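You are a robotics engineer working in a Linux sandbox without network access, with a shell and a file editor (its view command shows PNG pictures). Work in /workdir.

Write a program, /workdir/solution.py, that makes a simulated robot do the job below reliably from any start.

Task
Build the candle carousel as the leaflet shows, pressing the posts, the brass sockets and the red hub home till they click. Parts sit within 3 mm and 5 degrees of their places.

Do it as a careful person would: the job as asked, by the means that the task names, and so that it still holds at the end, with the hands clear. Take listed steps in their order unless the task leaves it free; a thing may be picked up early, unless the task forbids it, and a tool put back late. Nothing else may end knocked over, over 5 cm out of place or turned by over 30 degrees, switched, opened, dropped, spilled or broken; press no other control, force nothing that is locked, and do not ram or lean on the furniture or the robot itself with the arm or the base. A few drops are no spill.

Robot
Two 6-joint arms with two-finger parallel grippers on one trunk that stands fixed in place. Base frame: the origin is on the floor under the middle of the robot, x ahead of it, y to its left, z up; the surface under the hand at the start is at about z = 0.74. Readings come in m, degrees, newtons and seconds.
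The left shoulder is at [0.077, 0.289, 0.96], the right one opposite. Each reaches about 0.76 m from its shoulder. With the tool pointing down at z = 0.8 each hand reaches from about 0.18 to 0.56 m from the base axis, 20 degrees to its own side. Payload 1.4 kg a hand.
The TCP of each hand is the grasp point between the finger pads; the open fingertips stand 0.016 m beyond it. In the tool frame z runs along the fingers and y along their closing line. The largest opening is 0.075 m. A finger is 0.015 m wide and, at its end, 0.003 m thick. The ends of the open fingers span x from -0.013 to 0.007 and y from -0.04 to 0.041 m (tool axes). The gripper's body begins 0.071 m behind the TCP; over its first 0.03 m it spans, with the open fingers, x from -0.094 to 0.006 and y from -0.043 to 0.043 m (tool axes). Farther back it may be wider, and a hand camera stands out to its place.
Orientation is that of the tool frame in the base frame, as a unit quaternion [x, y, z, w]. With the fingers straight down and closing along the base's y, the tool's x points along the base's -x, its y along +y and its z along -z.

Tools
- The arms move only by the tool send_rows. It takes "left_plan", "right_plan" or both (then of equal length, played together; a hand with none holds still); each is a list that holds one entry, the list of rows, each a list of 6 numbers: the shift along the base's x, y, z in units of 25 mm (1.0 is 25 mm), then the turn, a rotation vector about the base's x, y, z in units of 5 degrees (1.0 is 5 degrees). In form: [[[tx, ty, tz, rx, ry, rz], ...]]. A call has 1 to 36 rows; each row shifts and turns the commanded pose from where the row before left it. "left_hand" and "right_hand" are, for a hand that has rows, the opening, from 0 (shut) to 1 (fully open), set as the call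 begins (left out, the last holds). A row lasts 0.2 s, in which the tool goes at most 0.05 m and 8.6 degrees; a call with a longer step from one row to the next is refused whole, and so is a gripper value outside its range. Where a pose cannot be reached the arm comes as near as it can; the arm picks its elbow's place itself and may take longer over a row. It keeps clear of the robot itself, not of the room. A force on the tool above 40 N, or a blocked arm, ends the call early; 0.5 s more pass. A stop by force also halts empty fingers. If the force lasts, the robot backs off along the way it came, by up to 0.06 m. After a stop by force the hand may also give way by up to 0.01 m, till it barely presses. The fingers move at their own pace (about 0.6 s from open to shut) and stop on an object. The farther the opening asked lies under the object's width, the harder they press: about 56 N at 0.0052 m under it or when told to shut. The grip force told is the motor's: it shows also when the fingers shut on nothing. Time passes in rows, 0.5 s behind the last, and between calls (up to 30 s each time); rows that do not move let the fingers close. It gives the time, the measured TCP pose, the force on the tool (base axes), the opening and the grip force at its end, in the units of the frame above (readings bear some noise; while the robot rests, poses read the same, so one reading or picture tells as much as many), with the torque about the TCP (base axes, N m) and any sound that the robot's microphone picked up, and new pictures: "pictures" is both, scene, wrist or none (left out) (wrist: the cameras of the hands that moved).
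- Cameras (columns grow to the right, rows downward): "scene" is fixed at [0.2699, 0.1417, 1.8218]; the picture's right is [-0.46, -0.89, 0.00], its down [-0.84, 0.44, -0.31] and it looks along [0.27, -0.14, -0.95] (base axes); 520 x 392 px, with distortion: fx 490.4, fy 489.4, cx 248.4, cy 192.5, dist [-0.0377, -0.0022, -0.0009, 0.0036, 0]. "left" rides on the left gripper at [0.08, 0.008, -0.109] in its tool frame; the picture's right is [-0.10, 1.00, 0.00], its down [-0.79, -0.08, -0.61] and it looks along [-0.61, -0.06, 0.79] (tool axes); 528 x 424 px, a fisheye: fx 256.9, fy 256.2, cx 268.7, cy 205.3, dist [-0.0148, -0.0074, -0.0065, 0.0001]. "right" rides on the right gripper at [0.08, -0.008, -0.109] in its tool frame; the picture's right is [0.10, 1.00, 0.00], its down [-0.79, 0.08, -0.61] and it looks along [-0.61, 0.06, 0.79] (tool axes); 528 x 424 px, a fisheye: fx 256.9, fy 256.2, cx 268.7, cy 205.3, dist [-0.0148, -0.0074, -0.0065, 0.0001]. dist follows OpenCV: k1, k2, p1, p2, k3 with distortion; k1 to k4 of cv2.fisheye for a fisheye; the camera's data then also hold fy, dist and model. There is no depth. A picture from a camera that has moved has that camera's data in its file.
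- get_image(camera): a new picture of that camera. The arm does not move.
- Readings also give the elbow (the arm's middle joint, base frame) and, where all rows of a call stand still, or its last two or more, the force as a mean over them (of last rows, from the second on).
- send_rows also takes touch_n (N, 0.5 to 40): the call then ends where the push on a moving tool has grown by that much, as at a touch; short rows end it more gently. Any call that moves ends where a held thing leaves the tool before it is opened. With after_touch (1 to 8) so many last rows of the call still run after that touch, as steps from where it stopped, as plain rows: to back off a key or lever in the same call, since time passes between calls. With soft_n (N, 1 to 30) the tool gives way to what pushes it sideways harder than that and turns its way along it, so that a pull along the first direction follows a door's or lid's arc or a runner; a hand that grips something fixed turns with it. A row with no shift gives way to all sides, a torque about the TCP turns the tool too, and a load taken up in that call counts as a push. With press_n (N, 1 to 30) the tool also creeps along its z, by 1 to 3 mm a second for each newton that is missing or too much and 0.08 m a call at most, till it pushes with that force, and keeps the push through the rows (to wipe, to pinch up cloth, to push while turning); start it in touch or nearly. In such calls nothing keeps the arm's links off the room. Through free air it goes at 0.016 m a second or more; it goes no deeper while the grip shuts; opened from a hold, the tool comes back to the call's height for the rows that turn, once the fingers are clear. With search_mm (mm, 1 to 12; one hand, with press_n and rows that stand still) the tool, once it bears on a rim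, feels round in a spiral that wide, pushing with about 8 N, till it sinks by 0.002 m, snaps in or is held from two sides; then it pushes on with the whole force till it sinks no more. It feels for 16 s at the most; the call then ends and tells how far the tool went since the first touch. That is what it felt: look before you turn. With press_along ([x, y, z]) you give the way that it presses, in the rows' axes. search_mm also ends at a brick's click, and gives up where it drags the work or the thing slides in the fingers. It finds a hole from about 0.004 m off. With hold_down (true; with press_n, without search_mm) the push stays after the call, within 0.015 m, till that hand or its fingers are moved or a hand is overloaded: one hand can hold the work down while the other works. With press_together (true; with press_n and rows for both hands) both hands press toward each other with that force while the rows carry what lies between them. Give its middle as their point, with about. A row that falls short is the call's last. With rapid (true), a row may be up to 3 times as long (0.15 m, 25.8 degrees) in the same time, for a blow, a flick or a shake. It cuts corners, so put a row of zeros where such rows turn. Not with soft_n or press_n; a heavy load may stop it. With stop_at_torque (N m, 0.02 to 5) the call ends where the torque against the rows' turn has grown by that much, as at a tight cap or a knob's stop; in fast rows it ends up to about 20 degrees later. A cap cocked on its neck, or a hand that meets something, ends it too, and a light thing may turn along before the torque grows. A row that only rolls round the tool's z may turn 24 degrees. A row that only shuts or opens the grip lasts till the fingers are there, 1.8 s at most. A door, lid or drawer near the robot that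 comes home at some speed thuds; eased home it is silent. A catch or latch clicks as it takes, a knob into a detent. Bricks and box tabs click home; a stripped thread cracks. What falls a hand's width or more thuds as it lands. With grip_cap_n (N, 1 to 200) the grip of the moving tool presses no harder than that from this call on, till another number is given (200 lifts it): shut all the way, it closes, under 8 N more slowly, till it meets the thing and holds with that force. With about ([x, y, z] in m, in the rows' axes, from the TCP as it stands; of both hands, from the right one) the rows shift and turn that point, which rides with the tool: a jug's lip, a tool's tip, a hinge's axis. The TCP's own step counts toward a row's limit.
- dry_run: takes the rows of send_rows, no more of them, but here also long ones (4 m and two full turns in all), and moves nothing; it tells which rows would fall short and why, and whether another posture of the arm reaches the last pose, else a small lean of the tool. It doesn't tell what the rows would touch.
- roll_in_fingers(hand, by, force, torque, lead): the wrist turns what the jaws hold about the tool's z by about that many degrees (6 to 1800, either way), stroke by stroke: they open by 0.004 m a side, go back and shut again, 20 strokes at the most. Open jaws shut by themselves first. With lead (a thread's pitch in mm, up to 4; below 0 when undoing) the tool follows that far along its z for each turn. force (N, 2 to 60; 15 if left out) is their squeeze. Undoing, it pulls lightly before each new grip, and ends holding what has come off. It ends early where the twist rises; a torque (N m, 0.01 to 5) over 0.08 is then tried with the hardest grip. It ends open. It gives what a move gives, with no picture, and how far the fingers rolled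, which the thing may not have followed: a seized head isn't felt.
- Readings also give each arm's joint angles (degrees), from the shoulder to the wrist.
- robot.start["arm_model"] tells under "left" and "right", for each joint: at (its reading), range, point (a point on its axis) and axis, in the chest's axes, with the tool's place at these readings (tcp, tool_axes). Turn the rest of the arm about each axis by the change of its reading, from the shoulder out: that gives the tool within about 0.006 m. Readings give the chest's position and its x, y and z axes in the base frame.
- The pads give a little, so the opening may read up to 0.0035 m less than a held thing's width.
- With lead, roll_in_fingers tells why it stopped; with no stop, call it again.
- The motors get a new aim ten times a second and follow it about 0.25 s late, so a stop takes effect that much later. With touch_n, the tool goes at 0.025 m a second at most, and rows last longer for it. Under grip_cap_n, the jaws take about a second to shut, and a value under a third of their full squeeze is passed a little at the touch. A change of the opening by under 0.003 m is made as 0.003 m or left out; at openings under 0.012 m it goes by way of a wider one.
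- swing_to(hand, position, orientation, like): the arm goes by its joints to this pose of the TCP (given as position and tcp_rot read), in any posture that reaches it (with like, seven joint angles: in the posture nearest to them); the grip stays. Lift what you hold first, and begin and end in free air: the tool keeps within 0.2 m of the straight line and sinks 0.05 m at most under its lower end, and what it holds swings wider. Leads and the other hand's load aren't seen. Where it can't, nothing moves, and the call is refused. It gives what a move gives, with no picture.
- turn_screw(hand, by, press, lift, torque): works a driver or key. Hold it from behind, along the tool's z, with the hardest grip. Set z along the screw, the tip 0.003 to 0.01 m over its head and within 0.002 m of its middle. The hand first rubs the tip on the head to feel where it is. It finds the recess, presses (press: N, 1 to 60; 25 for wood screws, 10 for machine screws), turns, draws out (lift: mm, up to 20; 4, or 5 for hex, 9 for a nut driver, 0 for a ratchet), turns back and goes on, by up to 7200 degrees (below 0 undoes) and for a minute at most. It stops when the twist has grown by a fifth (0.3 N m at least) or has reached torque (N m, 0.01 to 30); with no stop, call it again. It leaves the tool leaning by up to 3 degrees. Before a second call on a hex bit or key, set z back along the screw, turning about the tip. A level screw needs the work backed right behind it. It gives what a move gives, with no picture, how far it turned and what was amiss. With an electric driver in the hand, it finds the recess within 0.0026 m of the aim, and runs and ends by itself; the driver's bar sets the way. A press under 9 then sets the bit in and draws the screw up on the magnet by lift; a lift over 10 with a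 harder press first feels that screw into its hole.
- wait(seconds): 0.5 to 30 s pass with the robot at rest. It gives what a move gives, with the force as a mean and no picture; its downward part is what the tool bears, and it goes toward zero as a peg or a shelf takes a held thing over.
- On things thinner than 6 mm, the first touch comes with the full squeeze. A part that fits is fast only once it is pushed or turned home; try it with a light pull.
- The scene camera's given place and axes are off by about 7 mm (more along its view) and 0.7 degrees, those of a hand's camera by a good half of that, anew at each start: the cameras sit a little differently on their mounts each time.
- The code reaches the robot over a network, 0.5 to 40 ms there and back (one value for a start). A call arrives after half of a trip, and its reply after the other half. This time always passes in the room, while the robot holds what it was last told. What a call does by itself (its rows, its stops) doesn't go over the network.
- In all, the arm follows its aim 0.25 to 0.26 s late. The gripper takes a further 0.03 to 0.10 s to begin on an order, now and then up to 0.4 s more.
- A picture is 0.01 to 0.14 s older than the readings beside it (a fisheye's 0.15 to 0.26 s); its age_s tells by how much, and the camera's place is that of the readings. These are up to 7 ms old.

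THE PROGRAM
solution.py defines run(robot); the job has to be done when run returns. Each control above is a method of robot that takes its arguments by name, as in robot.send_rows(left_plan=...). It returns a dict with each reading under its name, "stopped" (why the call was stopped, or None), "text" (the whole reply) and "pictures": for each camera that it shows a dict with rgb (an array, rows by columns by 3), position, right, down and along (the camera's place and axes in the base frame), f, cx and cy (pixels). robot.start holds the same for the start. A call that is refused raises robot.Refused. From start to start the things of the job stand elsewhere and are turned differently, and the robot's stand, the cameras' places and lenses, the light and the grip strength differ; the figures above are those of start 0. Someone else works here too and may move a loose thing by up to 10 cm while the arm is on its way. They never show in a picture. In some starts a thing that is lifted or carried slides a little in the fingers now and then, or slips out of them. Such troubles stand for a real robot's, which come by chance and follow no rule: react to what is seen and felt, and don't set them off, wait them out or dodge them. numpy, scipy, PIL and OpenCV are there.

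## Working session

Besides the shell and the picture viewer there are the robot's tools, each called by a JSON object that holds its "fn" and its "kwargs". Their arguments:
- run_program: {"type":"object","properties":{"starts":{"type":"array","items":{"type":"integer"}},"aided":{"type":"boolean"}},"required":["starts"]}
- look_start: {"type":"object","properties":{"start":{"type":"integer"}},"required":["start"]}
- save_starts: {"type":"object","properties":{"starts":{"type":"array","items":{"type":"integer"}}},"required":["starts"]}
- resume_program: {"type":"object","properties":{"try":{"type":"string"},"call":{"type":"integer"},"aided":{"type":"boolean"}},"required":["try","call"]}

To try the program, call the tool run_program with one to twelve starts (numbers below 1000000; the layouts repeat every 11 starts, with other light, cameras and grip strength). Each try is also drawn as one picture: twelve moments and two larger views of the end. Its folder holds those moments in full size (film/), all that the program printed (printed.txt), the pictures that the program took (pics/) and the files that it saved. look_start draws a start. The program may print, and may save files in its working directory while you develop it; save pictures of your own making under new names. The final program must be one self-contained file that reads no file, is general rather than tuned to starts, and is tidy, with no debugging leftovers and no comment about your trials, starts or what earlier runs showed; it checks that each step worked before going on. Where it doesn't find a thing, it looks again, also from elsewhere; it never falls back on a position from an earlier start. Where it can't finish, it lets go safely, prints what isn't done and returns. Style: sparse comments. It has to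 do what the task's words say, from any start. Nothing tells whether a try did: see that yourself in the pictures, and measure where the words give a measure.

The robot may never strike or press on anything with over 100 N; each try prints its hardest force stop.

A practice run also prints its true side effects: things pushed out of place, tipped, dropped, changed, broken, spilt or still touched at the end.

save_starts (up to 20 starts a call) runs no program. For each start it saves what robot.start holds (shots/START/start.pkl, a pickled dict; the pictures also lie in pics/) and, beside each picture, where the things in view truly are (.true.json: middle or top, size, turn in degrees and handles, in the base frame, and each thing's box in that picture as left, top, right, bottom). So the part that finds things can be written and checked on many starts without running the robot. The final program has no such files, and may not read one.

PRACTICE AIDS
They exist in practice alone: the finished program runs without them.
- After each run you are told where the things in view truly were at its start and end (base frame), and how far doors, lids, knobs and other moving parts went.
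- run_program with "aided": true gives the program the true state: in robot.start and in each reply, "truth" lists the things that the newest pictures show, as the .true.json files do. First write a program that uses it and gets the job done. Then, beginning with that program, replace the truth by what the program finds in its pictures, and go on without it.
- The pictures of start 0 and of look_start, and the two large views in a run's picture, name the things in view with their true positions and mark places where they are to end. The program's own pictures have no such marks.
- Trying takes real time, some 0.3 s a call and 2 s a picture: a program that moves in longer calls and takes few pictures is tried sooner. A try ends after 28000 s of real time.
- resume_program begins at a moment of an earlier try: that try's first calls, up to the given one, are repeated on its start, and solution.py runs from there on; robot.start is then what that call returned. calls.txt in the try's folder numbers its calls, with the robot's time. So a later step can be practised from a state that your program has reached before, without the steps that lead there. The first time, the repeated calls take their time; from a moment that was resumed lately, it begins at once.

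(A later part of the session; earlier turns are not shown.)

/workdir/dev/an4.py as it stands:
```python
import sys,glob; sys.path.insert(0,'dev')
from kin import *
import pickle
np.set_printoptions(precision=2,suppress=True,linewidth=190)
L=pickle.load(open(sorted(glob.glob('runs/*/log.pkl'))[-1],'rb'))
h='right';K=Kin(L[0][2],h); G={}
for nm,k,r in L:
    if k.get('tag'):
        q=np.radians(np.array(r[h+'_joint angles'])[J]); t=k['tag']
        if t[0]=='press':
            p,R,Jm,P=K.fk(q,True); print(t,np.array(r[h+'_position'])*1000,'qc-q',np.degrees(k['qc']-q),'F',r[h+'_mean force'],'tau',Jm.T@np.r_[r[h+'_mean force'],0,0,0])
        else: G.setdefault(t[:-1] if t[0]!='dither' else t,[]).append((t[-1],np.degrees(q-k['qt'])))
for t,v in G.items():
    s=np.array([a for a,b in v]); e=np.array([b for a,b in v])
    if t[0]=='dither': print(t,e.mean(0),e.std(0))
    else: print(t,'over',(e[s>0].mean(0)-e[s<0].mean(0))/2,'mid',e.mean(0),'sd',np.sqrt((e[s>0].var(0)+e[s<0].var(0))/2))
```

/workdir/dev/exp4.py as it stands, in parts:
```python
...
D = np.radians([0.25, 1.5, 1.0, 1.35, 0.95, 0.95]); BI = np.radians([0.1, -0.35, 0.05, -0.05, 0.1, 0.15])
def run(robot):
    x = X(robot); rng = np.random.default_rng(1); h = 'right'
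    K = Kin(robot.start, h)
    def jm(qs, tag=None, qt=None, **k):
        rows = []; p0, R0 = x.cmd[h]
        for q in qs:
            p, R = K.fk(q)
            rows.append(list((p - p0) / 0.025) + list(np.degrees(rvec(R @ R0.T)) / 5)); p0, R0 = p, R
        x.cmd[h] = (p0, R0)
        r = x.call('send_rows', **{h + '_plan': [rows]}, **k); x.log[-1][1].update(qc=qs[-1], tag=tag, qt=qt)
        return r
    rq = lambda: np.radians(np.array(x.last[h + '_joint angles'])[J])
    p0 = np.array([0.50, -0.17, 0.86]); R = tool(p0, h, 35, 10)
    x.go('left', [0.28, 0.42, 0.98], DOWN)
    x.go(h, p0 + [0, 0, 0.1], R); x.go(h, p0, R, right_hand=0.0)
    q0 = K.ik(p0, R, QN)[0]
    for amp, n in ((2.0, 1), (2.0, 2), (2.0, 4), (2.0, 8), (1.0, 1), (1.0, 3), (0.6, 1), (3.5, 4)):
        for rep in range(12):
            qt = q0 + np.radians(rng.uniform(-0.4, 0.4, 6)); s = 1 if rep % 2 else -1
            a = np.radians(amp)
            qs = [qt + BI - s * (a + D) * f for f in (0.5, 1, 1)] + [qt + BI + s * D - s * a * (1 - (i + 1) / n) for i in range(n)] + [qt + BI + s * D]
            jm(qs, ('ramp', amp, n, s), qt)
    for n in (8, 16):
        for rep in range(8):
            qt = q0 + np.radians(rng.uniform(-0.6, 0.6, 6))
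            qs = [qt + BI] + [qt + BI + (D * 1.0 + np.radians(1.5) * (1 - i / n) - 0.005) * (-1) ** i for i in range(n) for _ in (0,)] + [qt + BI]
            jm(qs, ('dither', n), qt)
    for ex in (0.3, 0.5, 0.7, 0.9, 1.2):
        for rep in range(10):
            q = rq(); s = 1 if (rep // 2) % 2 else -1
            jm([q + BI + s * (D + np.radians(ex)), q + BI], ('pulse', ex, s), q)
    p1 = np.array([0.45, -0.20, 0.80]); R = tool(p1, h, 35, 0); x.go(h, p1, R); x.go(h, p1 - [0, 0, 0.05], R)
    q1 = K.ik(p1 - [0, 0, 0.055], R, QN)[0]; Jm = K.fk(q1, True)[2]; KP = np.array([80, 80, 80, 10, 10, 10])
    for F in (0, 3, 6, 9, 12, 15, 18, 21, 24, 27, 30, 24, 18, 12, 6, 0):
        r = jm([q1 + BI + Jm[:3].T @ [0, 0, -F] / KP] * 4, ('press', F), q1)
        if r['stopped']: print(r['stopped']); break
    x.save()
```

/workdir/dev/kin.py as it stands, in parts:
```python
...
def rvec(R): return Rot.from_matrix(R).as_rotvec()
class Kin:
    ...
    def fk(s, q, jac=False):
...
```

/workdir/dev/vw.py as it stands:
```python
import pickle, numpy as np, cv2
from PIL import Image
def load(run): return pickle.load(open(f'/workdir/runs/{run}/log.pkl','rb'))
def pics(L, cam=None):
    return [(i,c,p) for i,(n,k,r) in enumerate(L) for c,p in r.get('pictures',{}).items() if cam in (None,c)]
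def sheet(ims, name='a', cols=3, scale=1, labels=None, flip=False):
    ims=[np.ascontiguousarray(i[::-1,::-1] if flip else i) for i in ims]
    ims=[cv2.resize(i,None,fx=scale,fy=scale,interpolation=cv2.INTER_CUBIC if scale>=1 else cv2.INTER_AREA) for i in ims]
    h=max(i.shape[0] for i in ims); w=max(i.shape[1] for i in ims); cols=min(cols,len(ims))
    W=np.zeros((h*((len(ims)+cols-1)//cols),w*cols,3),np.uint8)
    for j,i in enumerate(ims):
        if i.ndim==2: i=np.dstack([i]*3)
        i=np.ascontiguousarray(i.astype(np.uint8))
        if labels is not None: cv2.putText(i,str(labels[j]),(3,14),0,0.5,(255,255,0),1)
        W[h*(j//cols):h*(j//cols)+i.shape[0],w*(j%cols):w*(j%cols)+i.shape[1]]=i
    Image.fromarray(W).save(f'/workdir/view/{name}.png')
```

View /workdir/start0/pics/000_scene.png

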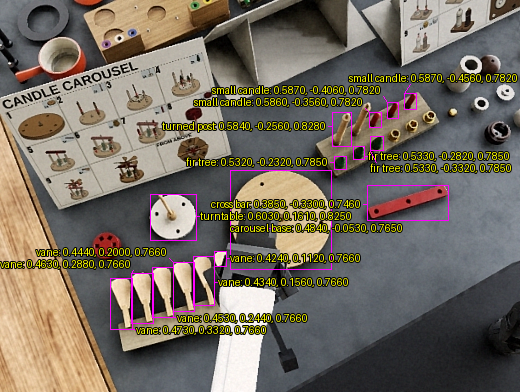

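```bash
cd /workdir; python3 - <<'E'
import sys; sys.path.insert(0,'dev')
from vw import *
L=load('006_start28'); P=pics(L)
print([(i,c) for i,c,p in P])
sel=P[8:56:4]
sheet([p['rgb'] for i,c,p in sel],'a',4,0.75,[f'{i}{c}' for i,c,p in sel],flip=True)
E
cat dev/sfm.py dev/an3.py | head -120
```

```text
[(0, 'scene'), (0, 'right'), (0, 'left'), (1, 'left'), (2, 'right'), (3, 'right'), (4, 'right'), (5, 'right'), (6, 'right'), (7, 'right'), (8, 'right'), (9, 'right'), (10, 'right'), (11, 'right'), (12, 'right'), (13, 'right'), (14, 'right'), (15, 'right'), (16, 'right'), (17, 'right'), (18, 'right'), (19, 'right'), (20, 'right'), (21, 'right'), (22, 'right'), (23, 'right'), (24, 'right'), (25, 'right'), (26, 'right'), (27, 'right'), (28, 'left'), (29, 'left'), (30, 'left'), (31, 'left'), (32, 'left'), (33, 'left'), (34, 'left'), (35, 'right'), (36, 'left'), (37, 'right'), (39, 'left'), (40, 'left'), (41, 'left'), (42, 'left'), (43, 'left'), (44, 'left'), (45, 'left'), (46, 'left'), (47, 'left'), (48, 'left'), (49, 'left'), (50, 'left'), (51, 'left'), (52, 'left'), (53, 'left'), (54, 'left'), (55, 'left')]
import sys; sys.path.insert(0,'/workdir/dev')
from kin import *
from vw import *
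import scipy.sparse as sp, scipy.sparse.linalg as spl
def bearing(p, uv):
    x=(uv[:,0]-p['cx'])/p['f']; y=(uv[:,1]-p['cy'])/p['fy']; td=np.hypot(x,y)+1e-12; k=p['dist']; t=td.copy()
    for _ in range(12): t2=t*t; t=td/(1+t2*(k[0]+t2*(k[1]+t2*(k[2]+t2*k[3]))))
    return np.c_[x/td*np.sin(t),y/td*np.sin(t),np.cos(t)]
def campose(p):
    return np.array(p['position']), Rot.from_matrix(np.c_[p['right'],p['down'],p['along']]).as_matrix()
def skew(v):
    Z=np.zeros(len(v)); return np.stack([np.c_[Z,-v[:,2],v[:,1]],np.c_[v[:,2],Z,-v[:,0]],np.c_[-v[:,1],v[:,0],Z]],1)
def sfm(P):
    sift=cv2.SIFT_create(contrastThreshold=0.02); F=[]
    masks={}
    for c in ('left','right'):
        st=np.array([cv2.cvtColor(p['rgb'],cv2.COLOR_RGB2GRAY) for i,cc,p in P if cc==c])
        if len(st)==0: continue
        m=(np.percentile(st,85,axis=0)>85).astype(np.uint8); m[300:,150:380]=0
        m=cv2.erode(cv2.morphologyEx(m,cv2.MORPH_CLOSE,np.ones((5,5))),np.ones((9,9))); masks[c]=m
    for i,c,p in P:
        g=cv2.cvtColor(p['rgb'],cv2.COLOR_RGB2GRAY); kp,d=sift.detectAndCompute(g,masks[c])
        uv=np.array([k.pt for k in kp])-0.25; d=np.sqrt(d/d.sum(1,keepdims=True))
        F.append((uv,bearing(p,uv),d.astype(np.float32)))
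    C=[campose(p) for i,c,p in P]; n=len(P)
    par={}
    def find(a):
        while par.setdefault(a,a)!=a: par[a]=par[par[a]]; a=par[a]
        return a
    for a in range(n):
        for b in range(a):
            S=F[a][2]@F[b][2].T; j=S.argmax(1); s=np.partition(S,-2,axis=1)[:,-2:]
            ok=(np.sqrt(np.maximum(2-2*s[:,1],0))<0.72*np.sqrt(2-2*s[:,0]))&(S.argmax(0)[j]==np.arange(len(j)))
            ia=np.nonzero(ok)[0]; ib=j[ia]
            if len(ia)<20: continue
            A=F[a][1][ia];B=F[b][1][ib]
            E,m=cv2.findEssentialMat(A[:,:2]/A[:,2:],B[:,:2]/B[:,2:],np.eye(3),cv2.USAC_MAGSAC,0.999,0.005)
            if m is None or m.sum()<18: continue
            for x,y in zip(ia[m.ravel()>0],ib[m.ravel()>0]): par[find((a,x))]=find((b,y))
    T={}
    for k in list(par): T.setdefault(find(k),[]).append(k)
    T=[t for t in T.values() if len(t)>=3 and len({a for a,_ in t})==len(t)]
    ci=np.array([a for t in T for a,_ in t]); pi=np.array([j for j,t in enumerate(T) for _ in t]); ob=np.array([F[a][1][x] for t in T for a,x in t])
    c=np.array([x[0] for x in C]); R=np.array([x[1] for x in C]); c0=c.copy();R0=R.copy()
    first=np.array([t[0][0] for t in T]); anchor=c[first].copy(); d=np.array([R[t[0][0]]@F[t[0][0]][1][t[0][1]] for t in T]); rho=np.where(d[:,2]<-0.05,-d[:,2]/(anchor[:,2]-0.76),0.5)
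    e1=np.cross(ob,[0.01,1,0.02]); e1/=np.linalg.norm(e1,axis=1)[:,None]; Tn=np.stack([e1,np.cross(ob,e1)],1)
    m=len(T)
    def resid(c,R,d,rho):
        v=d[pi]+rho[pi,None]*(anchor[pi]-c[ci]); nv=np.linalg.norm(v,axis=1); M=Tn@R[ci].transpose(0,2,1)/nv[:,None,None]*257
        return v,M,np.einsum('nij,nj->ni',M,v)
    rho=np.clip(rho,0.3,6); lam=1e-2
    for it in range(60):
        v,M,r=resid(c,R,d,rho); sc=max(0.5,8*0.85**it); w=1/np.sqrt(1+(r**2).sum(1)/sc**2); sg=max(0.4,sc/2)
        Jc=np.concatenate([-M*rho[pi,None,None],M@skew(v)],2)*w[:,None,None]/sg
        b1=np.cross(d,[0.01,0.02,1]); b1/=np.linalg.norm(b1,axis=1)[:,None]; b2=np.cross(d,b1)
        Jp=M@np.stack([b1[pi],b2[pi],anchor[pi]-c[ci]],2)*w[:,None,None]/sg; rr=r*w[:,None]/sg
        U=np.zeros((n,6,6)); np.add.at(U,ci,Jc.transpose(0,2,1)@Jc); V=np.zeros((m,3,3)); np.add.at(V,pi,Jp.transpose(0,2,1)@Jp); V+=np.diag([1,1,0.5])
        gc=np.zeros((n,6)); np.add.at(gc,ci,np.einsum('nij,ni->nj',Jc,rr)); gp=np.zeros((m,3)); np.add.at(gp,pi,np.einsum('nij,ni->nj',Jp,rr))
        W=np.zeros((m,n,6,3)); W[pi,ci]=Jc.transpose(0,2,1)@Jp; W=W.reshape(m,6*n,3)
        pw=np.tile([1/(0.0002 if it<8 else 0.003 if it<25 else 0.006)**2]*3+[1/0.05**2]*3,n)
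        pr=np.c_[c-c0,Rot.from_matrix(R@R0.transpose(0,2,1)).as_rotvec()].ravel()
        Vi=np.linalg.inv(V); Y=W@Vi
        import scipy.linalg as sl
        S=sl.block_diag(*U)+np.diag(pw)-Y.transpose(1,0,2).reshape(6*n,-1)@W.transpose(1,0,2).reshape(6*n,-1).T
        xc=-np.linalg.solve(S,gc.ravel()+pw*pr-np.einsum('mij,mj->i',Y,gp)); xp=-np.einsum('mij,mj->mi',Vi,gp+np.einsum('mij,i->mj',W,xc)); xc=xc.reshape(n,6)
        xp[:,:2]=np.clip(xp[:,:2],-0.1,0.1); xp[:,2]=np.clip(xp[:,2],-1,1)
        c=c+xc[:,:3]; R=Rot.from_rotvec(xc[:,3:]).as_matrix()@R; d=d+b1*xp[:,:1]+b2*xp[:,1:2]; nd=np.linalg.norm(d,axis=1); d/=nd[:,None]; rho=np.clip((rho+xp[:,2])/nd,1e-3,12)
    print('tracks',m,'obs',len(ci),'median res',np.median(np.linalg.norm(r,axis=1)),'per cam min',np.bincount(ci[w>0.5],minlength=n).min())
    return c,R,anchor+d/rho[:,None],np.bincount(ci[w>0.5],minlength=n)
if __name__=='__main__':
  for run in sys.argv[1:]:
    L=load(run); P=[x for x in pics(L) if x[1]!='scene' and x[0]>0]
    out={}
    for h in ('left','right'):
        Q=[x for x in P if x[1]==h]; c,R,X,cnt=sfm(Q); out[h]=([x[0] for x in Q],c,R,X,cnt)
    pickle.dump(out,open(f'/workdir/runs/{run}/sfm.pkl','wb'))
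from sfm import *
from scipy.optimize import least_squares
np.set_printoptions(precision=2,suppress=True,linewidth=170)
def gtau(K,q):
    p,R,Jm,P=K.fk(q,True); A=Jm[3:].T
    coms=[(1,(P[1]+P[2])/2,1.4),(2,(P[2]+P[3])/2,1.0),(3,(P[3]+P[4])/2,0.45),(4,(P[4]+P[5])/2,0.35),(5,p+R@[-0.04,0,-0.1],0.8)]
    t=np.zeros(6)
    for l,c,m in coms:
        for j in range(l+1): t[j]+=A[j]@np.cross(c-P[j],[0,0,-9.81*m])
    return t
run=sys.argv[1]
L=load(run); S=pickle.load(open(f'/workdir/runs/{run}/sfm.pkl','rb')); out={}
for h in ('left','right'):
    K=Kin(L[0][2],h); idx,c,R,X,cnt=S[h]
    q=np.array([np.radians(np.array(L[i][2][h+'_joint angles'])[J]) for i in idx]); qc=np.array([L[i][1]['qc'] for i in idx])
    cp=[campose(L[i][2]['pictures'][h]) for i in idx]
    fk=[K.fk(x) for x in q]; mt=np.mean([B.T@(a[0]-p) for a,(p,B) in zip(cp,fk)],0); mR=Rot.from_matrix([B.T@a[1] for a,(p,B) in zip(cp,fk)]).mean().as_matrix()
    print(h,'mount',mt*1000,'\n',(mR.T*1000))
    G=np.array([gtau(K,x) for x in q])
    sim=lambda x,c_,R_:(c.mean(0)+rot(x[15:18])@(c_-c.mean(0))*(1+x[18])+x[12:15],rot(x[15:18])@R_)
    def res(x):
        o=[]
        for i in range(len(q)):
            p,B=K.fk(q[i]+x[:6]+x[19:25]*G[i]+x[25:31]*np.clip((qc[i]-q[i])/0.005,-1,1)); pc=p+B@(mt+x[6:9]); Rc=B@rot(x[9:12])@mR
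            cc,RR=sim(x,c[i],R[i])
            o.append(np.r_[(pc-cc)*1000,np.degrees(rvec(Rc@RR.T))*5]*(cnt[i]>40))
        return np.r_[np.ravel(o),x[:6]/0.05,x[6:9]/0.008,x[9:12]/0.015,x[12:15]/0.3,x[15:19]/0.3,x[19:25]/0.01,x[25:31]/0.01]
    s=least_squares(res,np.zeros(31),loss='soft_l1',x_scale=0.01,max_nfev=15); r=s.fun[:6*len(q)].reshape(-1,6); x=s.x
    print(h,'rms mm',r[:,:3].std(0),'deg',r[:,3:].std(0)/5,'cnt',cnt.min())
    print('   off',np.degrees(x[:6]),'mount',x[6:9]*1000,np.degrees(x[9:12]),'scale %.3f'%x[18],'\n   sag deg/Nm',np.degrees(x[19:25]),'lash',np.degrees(x[25:31]))
    print('   worst',[(idx[i],round(np.abs(r[i]).max(),1)) for i in np.argsort(-np.abs(r).max(1))[:4]])
    for j,i in enumerate(idx): out[i]=sim(x,c[j],R[j])+(h,)
    XX=np.array([sim(x,p,np.eye(3))[0] for p in X]); t=XX[(abs(XX[:,2]-0.74)<0.012)&(abs(XX[:,0]-0.45)<0.2)&(abs(XX[:,1])<0.6)]
    print('   table z',np.median(t[:,2])*1000,len(t))
pickle.dump(out,open(f'/workdir/runs/{run}/poses.pkl','wb'))
```

View /workdir/view/a.png

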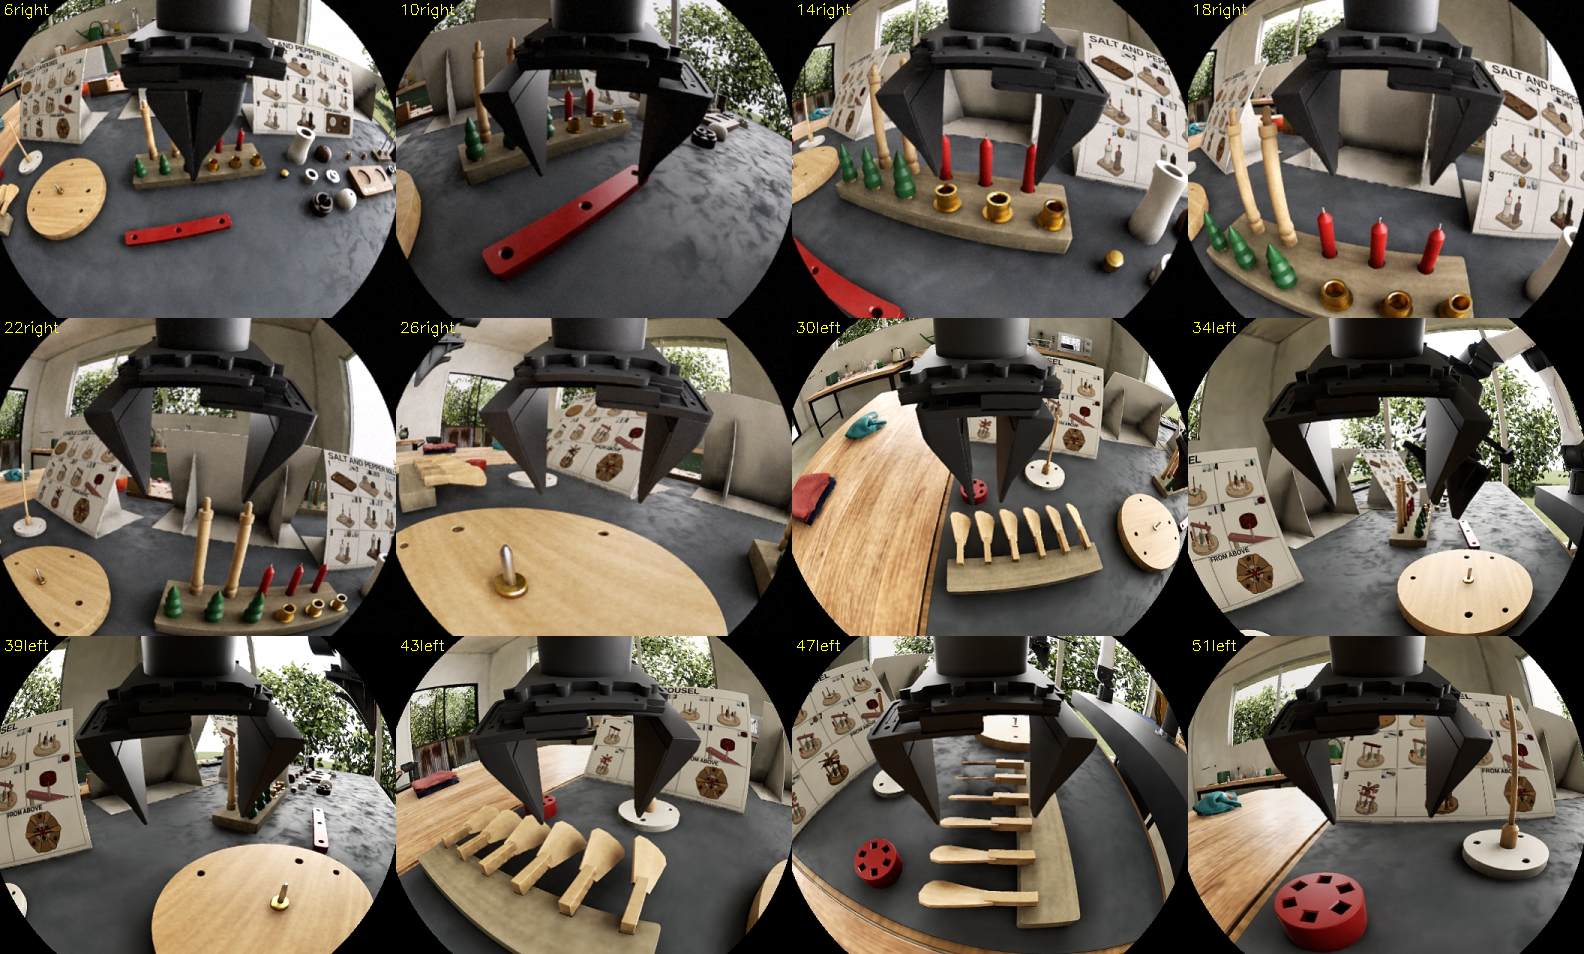

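```bash
cd /workdir; python3 - <<'E'
s=open('dev/exp4.py').read()
s=s.replace("""        for q in qs:
            p, R = K.fk(q)
            rows.append(list((p - p0) / 0.025) + list(np.degrees(rvec(R @ R0.T)) / 5)); p0, R0 = p, R
""","""        for q in qs:
            p, R = K.fk(q); w = np.degrees(rvec(R @ R0.T))
            n = int(max(1, np.ceil(np.linalg.norm(p - p0) / 0.048), np.ceil(np.linalg.norm(w) / 8.3)))
            rows += [list((p - p0) / 0.025 / n) + list(w / 5 / n)] * n; p0, R0 = p, R
""")
s=s.replace("s = 1 if rep % 2 else -1\n","s0 = 1 if rep % 2 else -1; s = s0 * SG\n").replace("('ramp', amp, n, s)","('ramp', amp, n, s0)")
s=s.replace("np.radians(1.5) * (1 - i / n) - 0.005) * (-1) ** i","np.radians(1.0) * (1 - i / n) - 0.005) * SG * (-1) ** i")
s=s.replace("s = 1 if (rep // 2) % 2 else -1","s0 = 1 if (rep // 2) % 2 else -1; s = s0 * SG").replace("('pulse', ex, s)","('pulse', ex, s0)")
s=s.replace("def run(robot):","SG = np.array([1, 1, -1, 1, 1, 1])\ndef run(robot):")
open('dev/exp4.py','w').write(s)
E
cat dev/exp_base.py dev/kin.py dev/exp4.py > solution.py
```

```text
(no output)
```

{"fn": "run_program", "kwargs": {"starts": [0], "aided": true}}

```text
start 0: the program ran to its end; ended at 319 s after 183 calls; force stops 0; side effects: none; picture: runs/008_start0/film.png
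truly, at the start (base frame, m): carousel base middle [0.484, -0.053, 0.765], turned -90.0 degrees; turntable middle [0.603, 0.161, 0.825], turned -97.0 degrees; fir tree middle [0.532, -0.232, 0.785], turned 1.0 degrees; small candle middle [0.586, -0.356, 0.782], turned 1.0 degrees; fir tree middle [0.533, -0.282, 0.785], turned 1.0 degrees; small candle middle [0.587, -0.406, 0.782], turned 1.0 degrees; fir tree middle [0.533, -0.332, 0.785], turned 1.0 degrees; small candle middle [0.587, -0.456, 0.782], turned 1.0 degrees; cross bar middle [0.385, -0.33, 0.746], turned -100.0 degrees; vane middle [0.473, 0.332, 0.766], turned -12.0 degrees; vane middle [0.463, 0.288, 0.766], turned -12.0 degrees; vane middle [0.453, 0.244, 0.766], turned -12.0 degrees; vane middle [0.444, 0.2, 0.766], turned -12.0 degrees; vane middle [0.434, 0.156, 0.766], turned -12.0 degrees; vane middle [0.424, 0.112, 0.766], turned -12.0 degrees; turned post middle [0.584, -0.256, 0.828], turned 1.0 degrees
truly, at the end (base frame, m): carousel base middle [0.484, -0.053, 0.765], turned -90.0 degrees; turntable middle [0.603, 0.161, 0.825], turned -97.0 degrees; fir tree middle [0.532, -0.232, 0.785], turned 1.0 degrees; small candle middle [0.586, -0.356, 0.782], turned 1.0 degrees; fir tree middle [0.533, -0.282, 0.785], turned 1.0 degrees; small candle middle [0.587, -0.406, 0.782], turned 1.0 degrees; fir tree middle [0.533, -0.332, 0.785], turned 1.0 degrees; small candle middle [0.587, -0.456, 0.782], turned 1.0 degrees; cross bar middle [0.385, -0.33, 0.746], turned -100.0 degrees; vane middle [0.473, 0.332, 0.766], turned -12.0 degrees; vane middle [0.463, 0.288, 0.766], turned -12.0 degrees; vane middle [0.453, 0.244, 0.766], turned -12.0 degrees; vane middle [0.444, 0.2, 0.766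], turned -12.0 degrees; vane middle [0.434, 0.156, 0.766], turned -12.0 degrees; vane middle [0.424, 0.112, 0.766], turned -12.0 degrees; turned post middle [0.584, -0.256, 0.828], turned 1.0 degrees
```

```bash
cd /workdir; python3 dev/an4.py
```

```text
('press', 0) [ 455.  -199.4  753.2] qc-q [-0.53  0.64  1.36 -2.25 -1.4   0.64] F [-0.89, -0.28, 2.84] tau [-0.02 -0.91 -0.3  -0.08  0.02 -0.01]
('press', 3) [ 449.6 -201.   747.7] qc-q [-0.43  0.86  1.37 -0.4  -1.3   0.64] F [0.47, 0.52, 3.21] tau [ 0.16 -1.35 -1.02 -0.45 -0.05  0.01]
('press', 6) [ 449.2 -201.3  747.3] qc-q [-0.43  1.69  1.78  1.44 -1.3   0.64] F [-0.04, 0.34, 6.74] tau [ 0.14 -2.58 -1.62 -0.67 -0.03  0.01]
('press', 9) [ 448.4 -201.2  746.7] qc-q [-0.43  2.51  2.19  3.29 -1.4   0.64] F [-0.6, 0.13, 10.54] tau [ 0.11 -3.9  -2.26 -0.91 -0.   -0.  ]
('press', 12) [ 447.9 -201.4  746.4] qc-q [-0.43  3.33  2.6   5.04 -1.4   0.74] F [-0.85, -0.41, 13.34] tau [-0.08 -4.88 -2.75 -1.1   0.09 -0.02]
('press', 15) [ 447.2 -201.4  746.1] qc-q [-0.53  4.15  3.01  6.79 -1.4   0.74] F [-0.14, -0.46, 15.67] tau [-0.16 -5.89 -3.58 -1.47  0.13 -0.04]
('press', 18) [ 446.  -202.   745.4] qc-q [-0.43  4.97  3.41  8.44 -1.4   0.74] F [-2.24, -0.9, 20.16] tau [-0.13 -7.12 -3.68 -1.41  0.14 -0.04]
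('press', 21) [ 442.9 -203.7  743.5] qc-q [-0.33  5.8   3.52 10.09 -1.4   0.84] F [-2.68, -0.16, 22.78] tau [ 0.2  -7.97 -4.11 -1.56  0.01 -0.01]
('press', 24) [ 440.7 -204.   739.7] qc-q [-0.43  6.02  4.03 11.74 -1.5   0.84] F [-3.06, -1.14, 24.35] tau [-0.14 -8.35 -4.07 -1.5   0.17 -0.05]
('press', 27) [ 440.2 -204.2  739.5] qc-q [-0.43  6.84  4.44 13.39 -1.5   0.84] F [-1.36, -0.24, 26.6] tau [ 0.04 -9.57 -5.37 -2.11  0.1  -0.03]
('press', 30) [ 439.4 -204.3  739.4] qc-q [-0.43  7.66  4.95 15.14 -1.5   0.84] F [-1.82, -0.79, 28.92] tau [ -0.13 -10.3   -5.63  -2.19   0.18  -0.05]
('press', 24) [ 441.5 -203.9  741.7] qc-q [-0.43  6.32  4.03 11.84 -1.5   0.74] F [-2.51, -0.96, 24.95] tau [-0.12 -8.75 -4.53 -1.73  0.16 -0.05]
('press', 18) [ 445.9 -202.6  745.1] qc-q [-0.43  4.97  3.31  8.54 -1.4   0.74] F [-3.23, -0.48, 21.41] tau [ 0.13 -7.4  -3.59 -1.34  0.03 -0.01]
('press', 12) [ 448.3 -201.8  746.4] qc-q [-0.33  3.33  2.2   5.74 -1.3   0.64] F [-2.12, -0.17, 16.17] tau [ 0.14 -5.7  -2.9  -1.13  0.   -0.  ]
('press', 6) [ 448.8 -201.5  746.9] qc-q [-0.43  1.79  1.08  2.54 -1.3   0.54] F [-0.38, 0.6, 9.87] tau [ 0.27 -3.71 -2.25 -0.94 -0.08  0.02]
('press', 0) [ 449.7 -200.4  747.3] qc-q [-0.43  0.14  0.16 -0.75 -1.2   0.44] F [-1.75, -0.31, 5.2] tau [ 0.05 -1.61 -0.47 -0.13 -0.    0.  ]
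('ramp', 2.0, 1) over [ 0.06 -0.05  0.21 -0.3  -0.11 -0.06] mid [ 0.22 -0.04  0.06  0.08  0.22  0.19] sd [0.09 0.14 0.2  0.13 0.09 0.13]
('ramp', 2.0, 2) over [ 0.03 -0.1   0.2  -0.31  0.01 -0.05] mid [ 0.11  0.08 -0.14  0.25  0.14  0.07] sd [0.1  0.14 0.19 0.17 0.16 0.1 ]
('ramp', 2.0, 4) over [-0.11 -0.22  0.31 -0.34  0.03  0.01] mid [ 0.13  0.01 -0.16  0.29  0.19  0.02] sd [0.09 0.1  0.17 0.21 0.14 0.16]
('ramp', 2.0, 8) over [-0.13 -0.24  0.33 -0.4   0.    0.03] mid [ 0.12  0.07 -0.31  0.39  0.12  0.04] sd [0.07 0.12 0.1  0.1  0.11 0.09]
('ramp', 1.0, 1) over [-0.15 -0.16  0.16 -0.17 -0.09 -0.04] mid [ 0.26  0.   -0.05  0.13  0.3   0.08] sd [0.09 0.17 0.24 0.13 0.1  0.11]
('ramp', 1.0, 3) over [-0.19 -0.19  0.24 -0.23 -0.06  0.07] mid [ 0.38  0.21 -0.31  0.23  0.45  0.32] sd [0.07 0.12 0.21 0.19 0.13 0.16]
('ramp', 0.6, 1) over [-0.11 -0.14  0.08 -0.07 -0.01 -0.12] mid [ 0.42  0.09 -0.1   0.03  0.48  0.38] sd [0.07 0.15 0.26 0.21 0.08 0.13]
('ramp', 3.5, 4) over [-0.06 -0.13  0.18 -0.19 -0.02  0.11] mid [ 0.39  0.15 -0.19  0.05  0.45  0.45] sd [0.1  0.13 0.17 0.17 0.13 0.06]
('dither', 8) [ 0.44  0.43 -0.34 -0.16  0.73  0.63] [0.07 0.36 0.16 0.3  0.17 0.25]
('dither', 16) [ 0.45  0.24 -0.34  0.05  0.63  0.49] [0.05 0.3  0.24 0.18 0.24 0.21]
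('pulse', 0.3) over [ 0.13  0.02 -0.01  0.    0.11  0.1 ] mid [ 0.22  0.   -0.01  0.    0.12  0.08] sd [0.09 0.04 0.03 0.   0.05 0.  ]
('pulse', 0.5) over [ 0.17  0.   -0.01  0.    0.22  0.16] mid [ 0.22  0.   -0.01  0.    0.19  0.13] sd [0.06 0.   0.03 0.   0.06 0.06]
('pulse', 0.7) over [ 0.2   0.02 -0.06  0.02  0.22  0.15] mid [ 0.19  0.   -0.   -0.02  0.18  0.12] sd [0.05 0.04 0.07 0.03 0.04 0.05]
('pulse', 0.9) over [ 0.24  0.1  -0.09  0.03  0.26  0.23] mid [ 0.24  0.06 -0.09 -0.01  0.21  0.17] sd [0.06 0.06 0.08 0.05 0.07 0.07]
('pulse', 1.2) over [ 0.32  0.17 -0.25  0.13  0.32  0.3 ] mid [ 0.27  0.14 -0.12 -0.03  0.26  0.17] sd [0.07 0.08 0.07 0.05 0.05 0.05]
```

```bash
cd /workdir; ls runs/008_start0; sed -n 5,8p runs/008_start0/calls.txt | cut -c1-600; python3 - <<'E'
import sys; sys.path.insert(0,'dev')
from kin import *
import pickle
np.set_printoptions(precision=2,suppress=True,linewidth=190)
L=pickle.load(open('runs/008_start0/log.pkl','rb'))
print(L[20][2]['text']); print({k:v for k,v in L[20][2].items() if k not in('text','truth')})
K=Kin(L[0][2],'right'); KP=np.array([80,80,80,10,10,10])
acc={2:np.zeros(6),3:np.zeros(6)}; E=[]
for i,(nm,k,r) in enumerate(L):
    if 'right_plan' in k:
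        a=np.array(k['right_plan'][0])
        for d in acc: acc[d]+=(np.round(a,d)-a).sum(0)*[25,25,25,5,5,5]
    if 'qc' in k:
        q=np.radians(np.array(r['right_joint angles'])[J]); p,R,Jm,P=K.fk(q,True)
        tau=-Jm.T@np.r_[r['right_contact_force'],r['right_moment']]
        e=(q+tau/KP-k['qc']); E.append(np.r_[np.degrees(e),(Jm@e)*[1000,1000,1000,57,57,57]])
        if len(E)%12==0: print(i,np.mean(E[-12:],0),np.std(E[-12:],0)[:6],acc[2])
E
```

```text
calls.txt
film
film.png
log.pkl
pics
printed.txt
solution.py
5 10.5 s send_rows
6 12.1 s send_rows
7 13.6 s send_rows
8 15.1 s send_rows
clock: 34.5
left_position: [0.2815, 0.4194, 0.9791]
left_tcp_rot: [-0.005, 1.0, 0.004, 0.011]
left_contact_force: [-2.0, -1.4, -1.8]
left_moment: [0.01, -0.05, 0.02]
left_width: 0.0751
left_grasp_force: 0.1
left_joint angles: [-24.4, 2.9, 0.0, 101.6, 74.1, 89.8, -23.8]
left_elbow: [0.0899, 0.314, 1.224]
right_position: [0.499, -0.1723, 0.8597]
right_tcp_rot: [-0.216, 0.93, 0.066, 0.288]
right_contact_force: [5.5, 1.9, 0.5]
right_moment: [-0.05, 0.12, -0.09]
right_width: 0.0
right_grasp_force: 42.7
right_joint angles: [14.8, 25.8, 0.0, 105.0, 15.4, 83.7, -9.4]
right_elbow: [0.1899, -0.2649, 1.198]
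right joints allow a turn about the tool's z of: [130.0, -110.0]
chest position: [0.0001, 0.0001, 0.9601]
chest axes: [[1.0, 0.0, 0.0], [0.0, 1.0, 0.0], [0.0, 0.0, 1.0]]
{'stopped': None, 'clock': 34.5, 'left_position': [0.2815, 0.4194, 0.9791], 'left_tcp_rot': [-0.005, 1.0, 0.004, 0.011], 'left_contact_force': [-2.0, -1.4, -1.8], 'left_moment': [0.01, -0.05, 0.02], 'left_width': 0.0751, 'left_grasp_force': 0.1, 'left_joint angles': [-24.4, 2.9, 0.0, 101.6, 74.1, 89.8, -23.8], 'left_elbow': [0.0899, 0.314, 1.224], 'right_position': [0.499, -0.1723, 0.8597], 'right_tcp_rot': [-0.216, 0.93, 0.066, 0.288], 'right_contact_force': [5.5, 1.9, 0.5], 'right_moment': [-0.05, 0.12, -0.09], 'right_width': 0.0, 'right_grasp_force': 42.7, 'right_joint angles': [14.8, 25.8, 0.0, 105.0, 15.4, 83.7, -9.4], 'right_elbow': [0.1899, -0.2649, 1.198], "right joints allow a turn about the tool's z of": [130.0, -110.0], 'chest position': [0.0001, 0.0001, 0.9601], 'chest axes': [[1.0, 0.0, 0.0], [0.0, 1.0, 0.0], [0.0, 0.0, 1.0]], 'pictures': {}}
15 [ 0.08  0.1  -0.18 -0.5   0.27 -0.05  2.77  0.6   1.19 -0.08 -0.63 -0.03] [0.22 1.84 0.3  8.   0.91 0.76] [-1.18  1.01 -1.02  0.06 -0.27 -0.04]
27 [-0.03  0.37 -0.29 -0.15  0.13 -0.11  1.76 -0.28 -0.73 -0.14 -0.13 -0.01] [0.21 1.94 0.25 8.36 1.06 0.67] [-1.2   1.32 -0.95  0.1  -0.23 -0.13]
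39 [-0.05  0.26 -0.25  0.39  0.25 -0.2  -0.19 -1.48 -1.12 -0.43  0.28 -0.03] [0.26 2.02 0.17 8.89 1.14 0.68] [-0.99  2.02 -1.42 -0.23 -0.31 -0.22]
51 [ 0.06  0.35 -0.36  0.61 -0.1  -0.03 -1.01  0.44 -1.65 -0.11  0.58  0.14] [0.39 1.98 0.31 8.05 0.9  0.66] [ 0.18  3.02 -1.71 -0.46 -0.45 -0.38]
63 [ 0.14  0.16 -0.23 -0.1   0.23 -0.11  1.28  0.62  0.31 -0.24 -0.25  0.1 ] [0.36 2.02 0.38 8.79 1.22 0.74] [-0.1   2.65 -1.25 -0.42 -0.43 -0.26]
75 [ 0.31  0.36 -0.42  0.46  0.21  0.16 -0.49  1.75 -1.17 -0.24  0.36  0.06] [0.31 1.99 0.25 8.42 1.36 0.57] [-0.02  0.94 -1.27 -0.71 -0.31  0.01]
87 [ 0.32  0.32 -0.25 -0.21  0.4   0.27  1.16  1.82 -0.57 -0.18 -0.17 -0.13] [0.35 1.9  0.52 8.33 1.05 0.72] [ 0.36  0.63  0.03 -0.65 -0.22 -0.08]
99 [ 0.23  0.42 -0.28  0.08  0.57  0.26  0.37  0.4  -1.79 -0.4   0.16 -0.3 ] [0.3  2.04 0.29 8.81 1.04 0.57] [ 1.1   0.22 -0.73 -0.59 -0.44  0.04]
111 [ 0.44  0.77 -0.18  1.1   0.2   0.48 -5.39  1.93 -6.76 -0.36  1.69 -0.07] [0.17 0.32 0.33 1.36 0.58 0.2 ] [-0.03  0.19 -0.75 -0.59 -0.27 -0.14]
123 [ 0.22  0.27 -0.36 -0.74  0.26  0.22  4.    2.4   1.2   0.14 -0.8  -0.1 ] [0.18 0.28 0.27 1.52 0.52 0.23] [ 0.41  1.44 -0.66 -0.68 -0.41 -0.24]
135 [ 0.12  0.36 -0.09 -0.14  0.11  0.14  0.13  0.87 -2.01 -0.06  0.13 -0.05] [0.19 0.24 0.27 1.12 0.51 0.23] [ 0.88  1.73 -0.8  -0.65 -0.37 -0.16]
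147 [ 0.19  0.28 -0.22 -0.76 -0.21  0.12  2.7   3.44  0.45  0.47 -0.57  0.21] [0.16 0.18 0.3  1.19 0.64 0.19] [ 0.84  1.51 -0.93 -0.6  -0.35 -0.14]
159 [ 0.19  0.26 -0.54 -1.61  0.4   0.03  8.07  3.95  3.97  0.47 -1.85 -0.06] [0.22 0.37 0.35 1.67 0.8  0.27] [ 0.98  1.   -1.24 -0.74 -0.35 -0.13]
173 [ 0.27  0.22 -0.58  0.14  0.55 -0.1   2.34  1.72  0.92 -0.31 -0.28  0.04] [0.1  0.25 0.35 2.08 1.09 0.3 ] [ 1.18  0.94 -0.88 -0.67 -0.35 -0.15]
```

```bash
cd /workdir
python3 - <<'E'
import sys; sys.path.insert(0,'dev')
from vw import *
ims=[];lab=[]
for s in range(0,31,2):
    S=pickle.load(open(f'shots/{s}/start.pkl','rb'))
    ims.append(S['pictures']['left' if s%4 else 'right']['rgb']); lab.append(s)
sheet(ims,'a',4,0.75,lab,flip=True)
S=pickle.load(open(f'shots/3/start.pkl','rb'))
print({k:v for k,v in S['pictures']['left'].items() if k!='rgb'}); print({k:v for k,v in S['pictures']['scene'].items() if k!='rgb'}); print(S['arm_model']['left'])
for s in range(11):
    S=pickle.load(open(f'shots/{s}/start.pkl','rb')); print(s,S['left_position'],S['right_position'],S['chest position'],S['pictures']['scene']['position'],np.round(S['pictures']['scene']['along'],2))
L=load('006_start28')
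for i in (0,24,25,26,27): print(i,[ (t['name'],t.get('middle'),t.get('turn')) for t in L[i][2].get('truth',[]) if 'base' in t['name']], L[i][2]['right_position'])
print(L[0][2]['truth'][0])
E
```

```text
{'position': array([0.2345, 0.1161, 1.0704]), 'right': array([ 0.114 ,  0.9934, -0.0126]), 'down': array([ 0.7822, -0.0819,  0.6176]), 'along': array([ 0.6125, -0.0803, -0.7863]), 'f': 256.9, 'cx': 268.7, 'cy': 205.3, 'fy': 256.2, 'dist': array([-0.0148, -0.0074, -0.0065,  0.0001]), 'model': 'fisheye', 'age_s': 0.17}
{'position': array([0.2452, 0.1106, 1.8404]), 'right': array([-0.4159, -0.9094,  0.    ]), 'down': array([-0.8737,  0.3996, -0.2774]), 'along': array([ 0.2523, -0.1154, -0.9608]), 'f': 500.1, 'cx': 248.4, 'cy': 192.5, 'fy': 499.1, 'dist': array([-0.0377, -0.0022, -0.0009,  0.0036,  0.    ]), 'model': 'radial', 'age_s': 0.095}
{'at': [32.85, 18.26, 0.0, 87.32, 73.74, 89.56, 31.85], 'range': [[-148.0, 173.0], [-88.0, 118.0], [0.0, 0.0], [2.0, 175.0], [-88.0, 88.0], [2.0, 178.0], [-118.0, 118.0]], 'point': [[0.06, 0.3, -0.0409], [0.0768, 0.2891, 0.0], [0.0768, 0.2891, 0.0], [0.1463, 0.2442, 0.2507], [0.3581, 0.1075, 0.2427], [0.392, 0.0856, 0.1691], [0.359, 0.1066, 0.1334]], 'axis': [[0.0, 0.0, -1.0], [0.5425, 0.8401, 0.0], [0.0, 0.0, 0.0], [0.5425, 0.8401, 0.0], [0.5425, 0.8401, 0.0], [0.84, -0.5425, 0.0118], [-0.0057, 0.0129, 0.9999]], 'slides': [False, False, False, False, False, False, False], 'tcp': [0.3158, 0.1057, 0.0021], 'tool_axes': [[-0.9998, 0.0175, -0.0059], [0.0176, 0.9998, -0.0128], [0.0057, -0.0129, -0.9999]]}
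0 [0.3191, 0.0907, 0.9626] [0.2351, -0.4909, 0.9589] [0.0001, 0.0001, 0.9601] [0.2699 0.1417 1.8218] [ 0.27 -0.14 -0.95]
1 [0.254, 0.0954, 1.0196] [0.2469, -0.4809, 0.9953] [-0.0001, 0.0002, 0.9601] [0.1968 0.2399 1.7758] [ 0.31 -0.23 -0.92]
2 [0.2809, 0.4413, 1.0086] [0.2432, -0.4838, 1.0242] [-0.0, 0.0, 0.96] [ 0.1555 -0.5261  1.6811] [ 0.31  0.5  -0.81]
3 [0.3156, 0.1056, 0.962] [0.2457, -0.4828, 0.9585] [-0.0001, -0.0, 0.9601] [0.2452 0.1106 1.8404] [ 0.25 -0.12 -0.96]
4 [0.3193, 0.0922, 0.9628] [0.2481, -0.4792, 0.959] [-0.0, -0.0001, 0.9602] [0.2765 0.078  1.8483] [ 0.17 -0.15 -0.97]
5 [0.3184, 0.099, 0.9622] [0.2404, -0.4846, 0.9615] [-0.0001, 0.0, 0.96] [0.1322 0.1474 1.7956] [ 0.39 -0.15 -0.91]
6 [0.2678, 0.0665, 0.9619] [0.2448, -0.4832, 0.985] [-0.0001, -0.0001, 0.96] [0.1666 1.0783 1.5356] [ 0.27 -0.8  -0.53]
7 [0.2811, 0.4416, 1.0199] [0.2439, -0.4842, 1.0185] [-0.0001, 0.0, 0.9599] [0.0118 0.326  1.7038] [ 0.44 -0.4  -0.81]
8 [0.3243, 0.0853, 0.9641] [0.3013, -0.5484, 0.962] [0.0001, 0.0002, 0.9599] [0.0979 0.1923 2.152 ] [ 0.24 -0.17 -0.96]
9 [0.2666, 0.0697, 1.0103] [0.2457, -0.4837, 1.0074] [-0.0002, -0.0, 0.9598] [0.2024 0.1793 1.8276] [ 0.32 -0.14 -0.94]
10 [0.2652, 0.0526, 0.9978] [0.2986, -0.5503, 0.9615] [-0.0, -0.0, 0.9599] [0.1567 0.1382 2.1806] [ 0.22 -0.16 -0.96]
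0 [('carousel base', None, None)] [0.2441, -0.4805, 0.9576]
24 [('carousel base', None, None)] [0.376, -0.1406, 0.9473]
25 [('carousel base', None, None)] [0.4691, -0.0439, 0.8682]
26 [('carousel base', None, None)] [0.4634, -0.0467, 0.815]
27 [('carousel base', None, None)] [0.4327, -0.099, 0.8875]
{'name': 'carousel base', 'centre': [0.464, -0.04, 0.765], 'size': [0.224, 0.224, 0.05], 'yaw': -84.0, 'tilt': 0, 'foot_top_z': [0.74, 0.79]}
```

View /workdir/view/a.png

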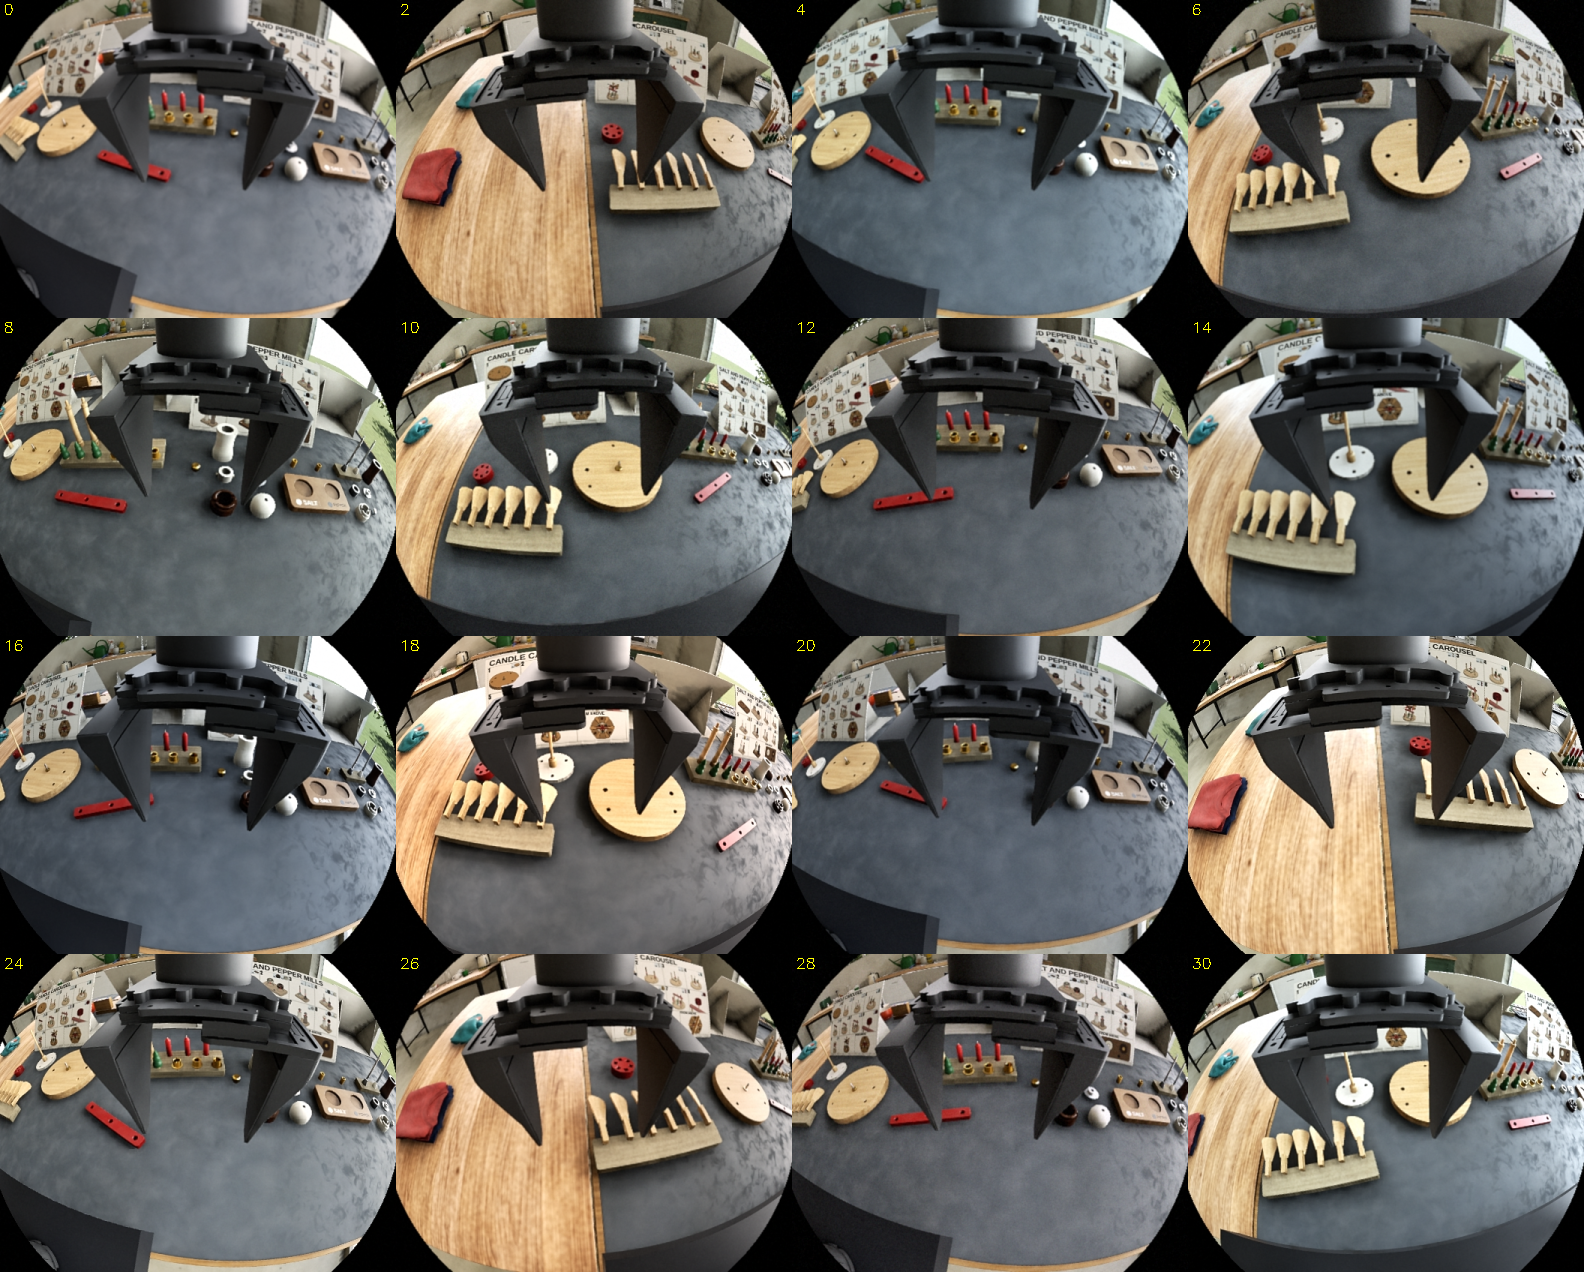

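```bash
cd /workdir; cat > dev/col.py <<'E'
import sys; sys.path.insert(0,'dev')
from vw import *
def ramp(x,a,b): return np.clip((x-a)/(b-a),0,1)
def classes(rgb):
    f=cv2.GaussianBlur(rgb.astype(np.float32),(0,0),0.7); l=np.log(f+15); a=l[...,0]-l[...,1]; b=l[...,1]-l[...,2]
    return dict(wood=ramp(a+b,0.08,0.22)*ramp(b-0.45*a,-0.03,0.05)*ramp(a,-0.08,-0.01), red=ramp(a-1.6*np.maximum(b,0),0.06,0.22), green=ramp(-a,0.1,0.25)*ramp(b,-0.02,0.08),
      brass=ramp(a+b,0.45,0.8)*ramp(b-a,-0.05,0.15), white=ramp(f.min(2),110,160)*ramp(abs(a+b),0.25,0.15))
if __name__=='__main__':
    ims=[]
    for s,c in ((6,'left'),(8,'right'),(18,'left'),(16,'right'),(4,'scene'),(2,'scene')):
        ims.append(pickle.load(open(f'shots/{s}/start.pkl','rb'))['pictures'][c]['rgb'][::-1,::-1])
    L=load('006_start28')
    for i,c in ((14,'right'),(39,'left')): ims.append(L[i][2]['pictures'][c]['rgb'][::-1,::-1])
    out=[]
    for im in ims:
        C=classes(im); col=dict(wood=(130,100,40),red=(255,0,0),green=(0,255,0),brass=(125,155,-40),white=(150,150,255))
        out+= [im,np.clip(sum(C[k][...,None]*np.array(v) for k,v in col.items()),0,255)]
    sheet(out,'a',4,0.8)
E
python3 dev/col.py
```

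```text
(no output)
```

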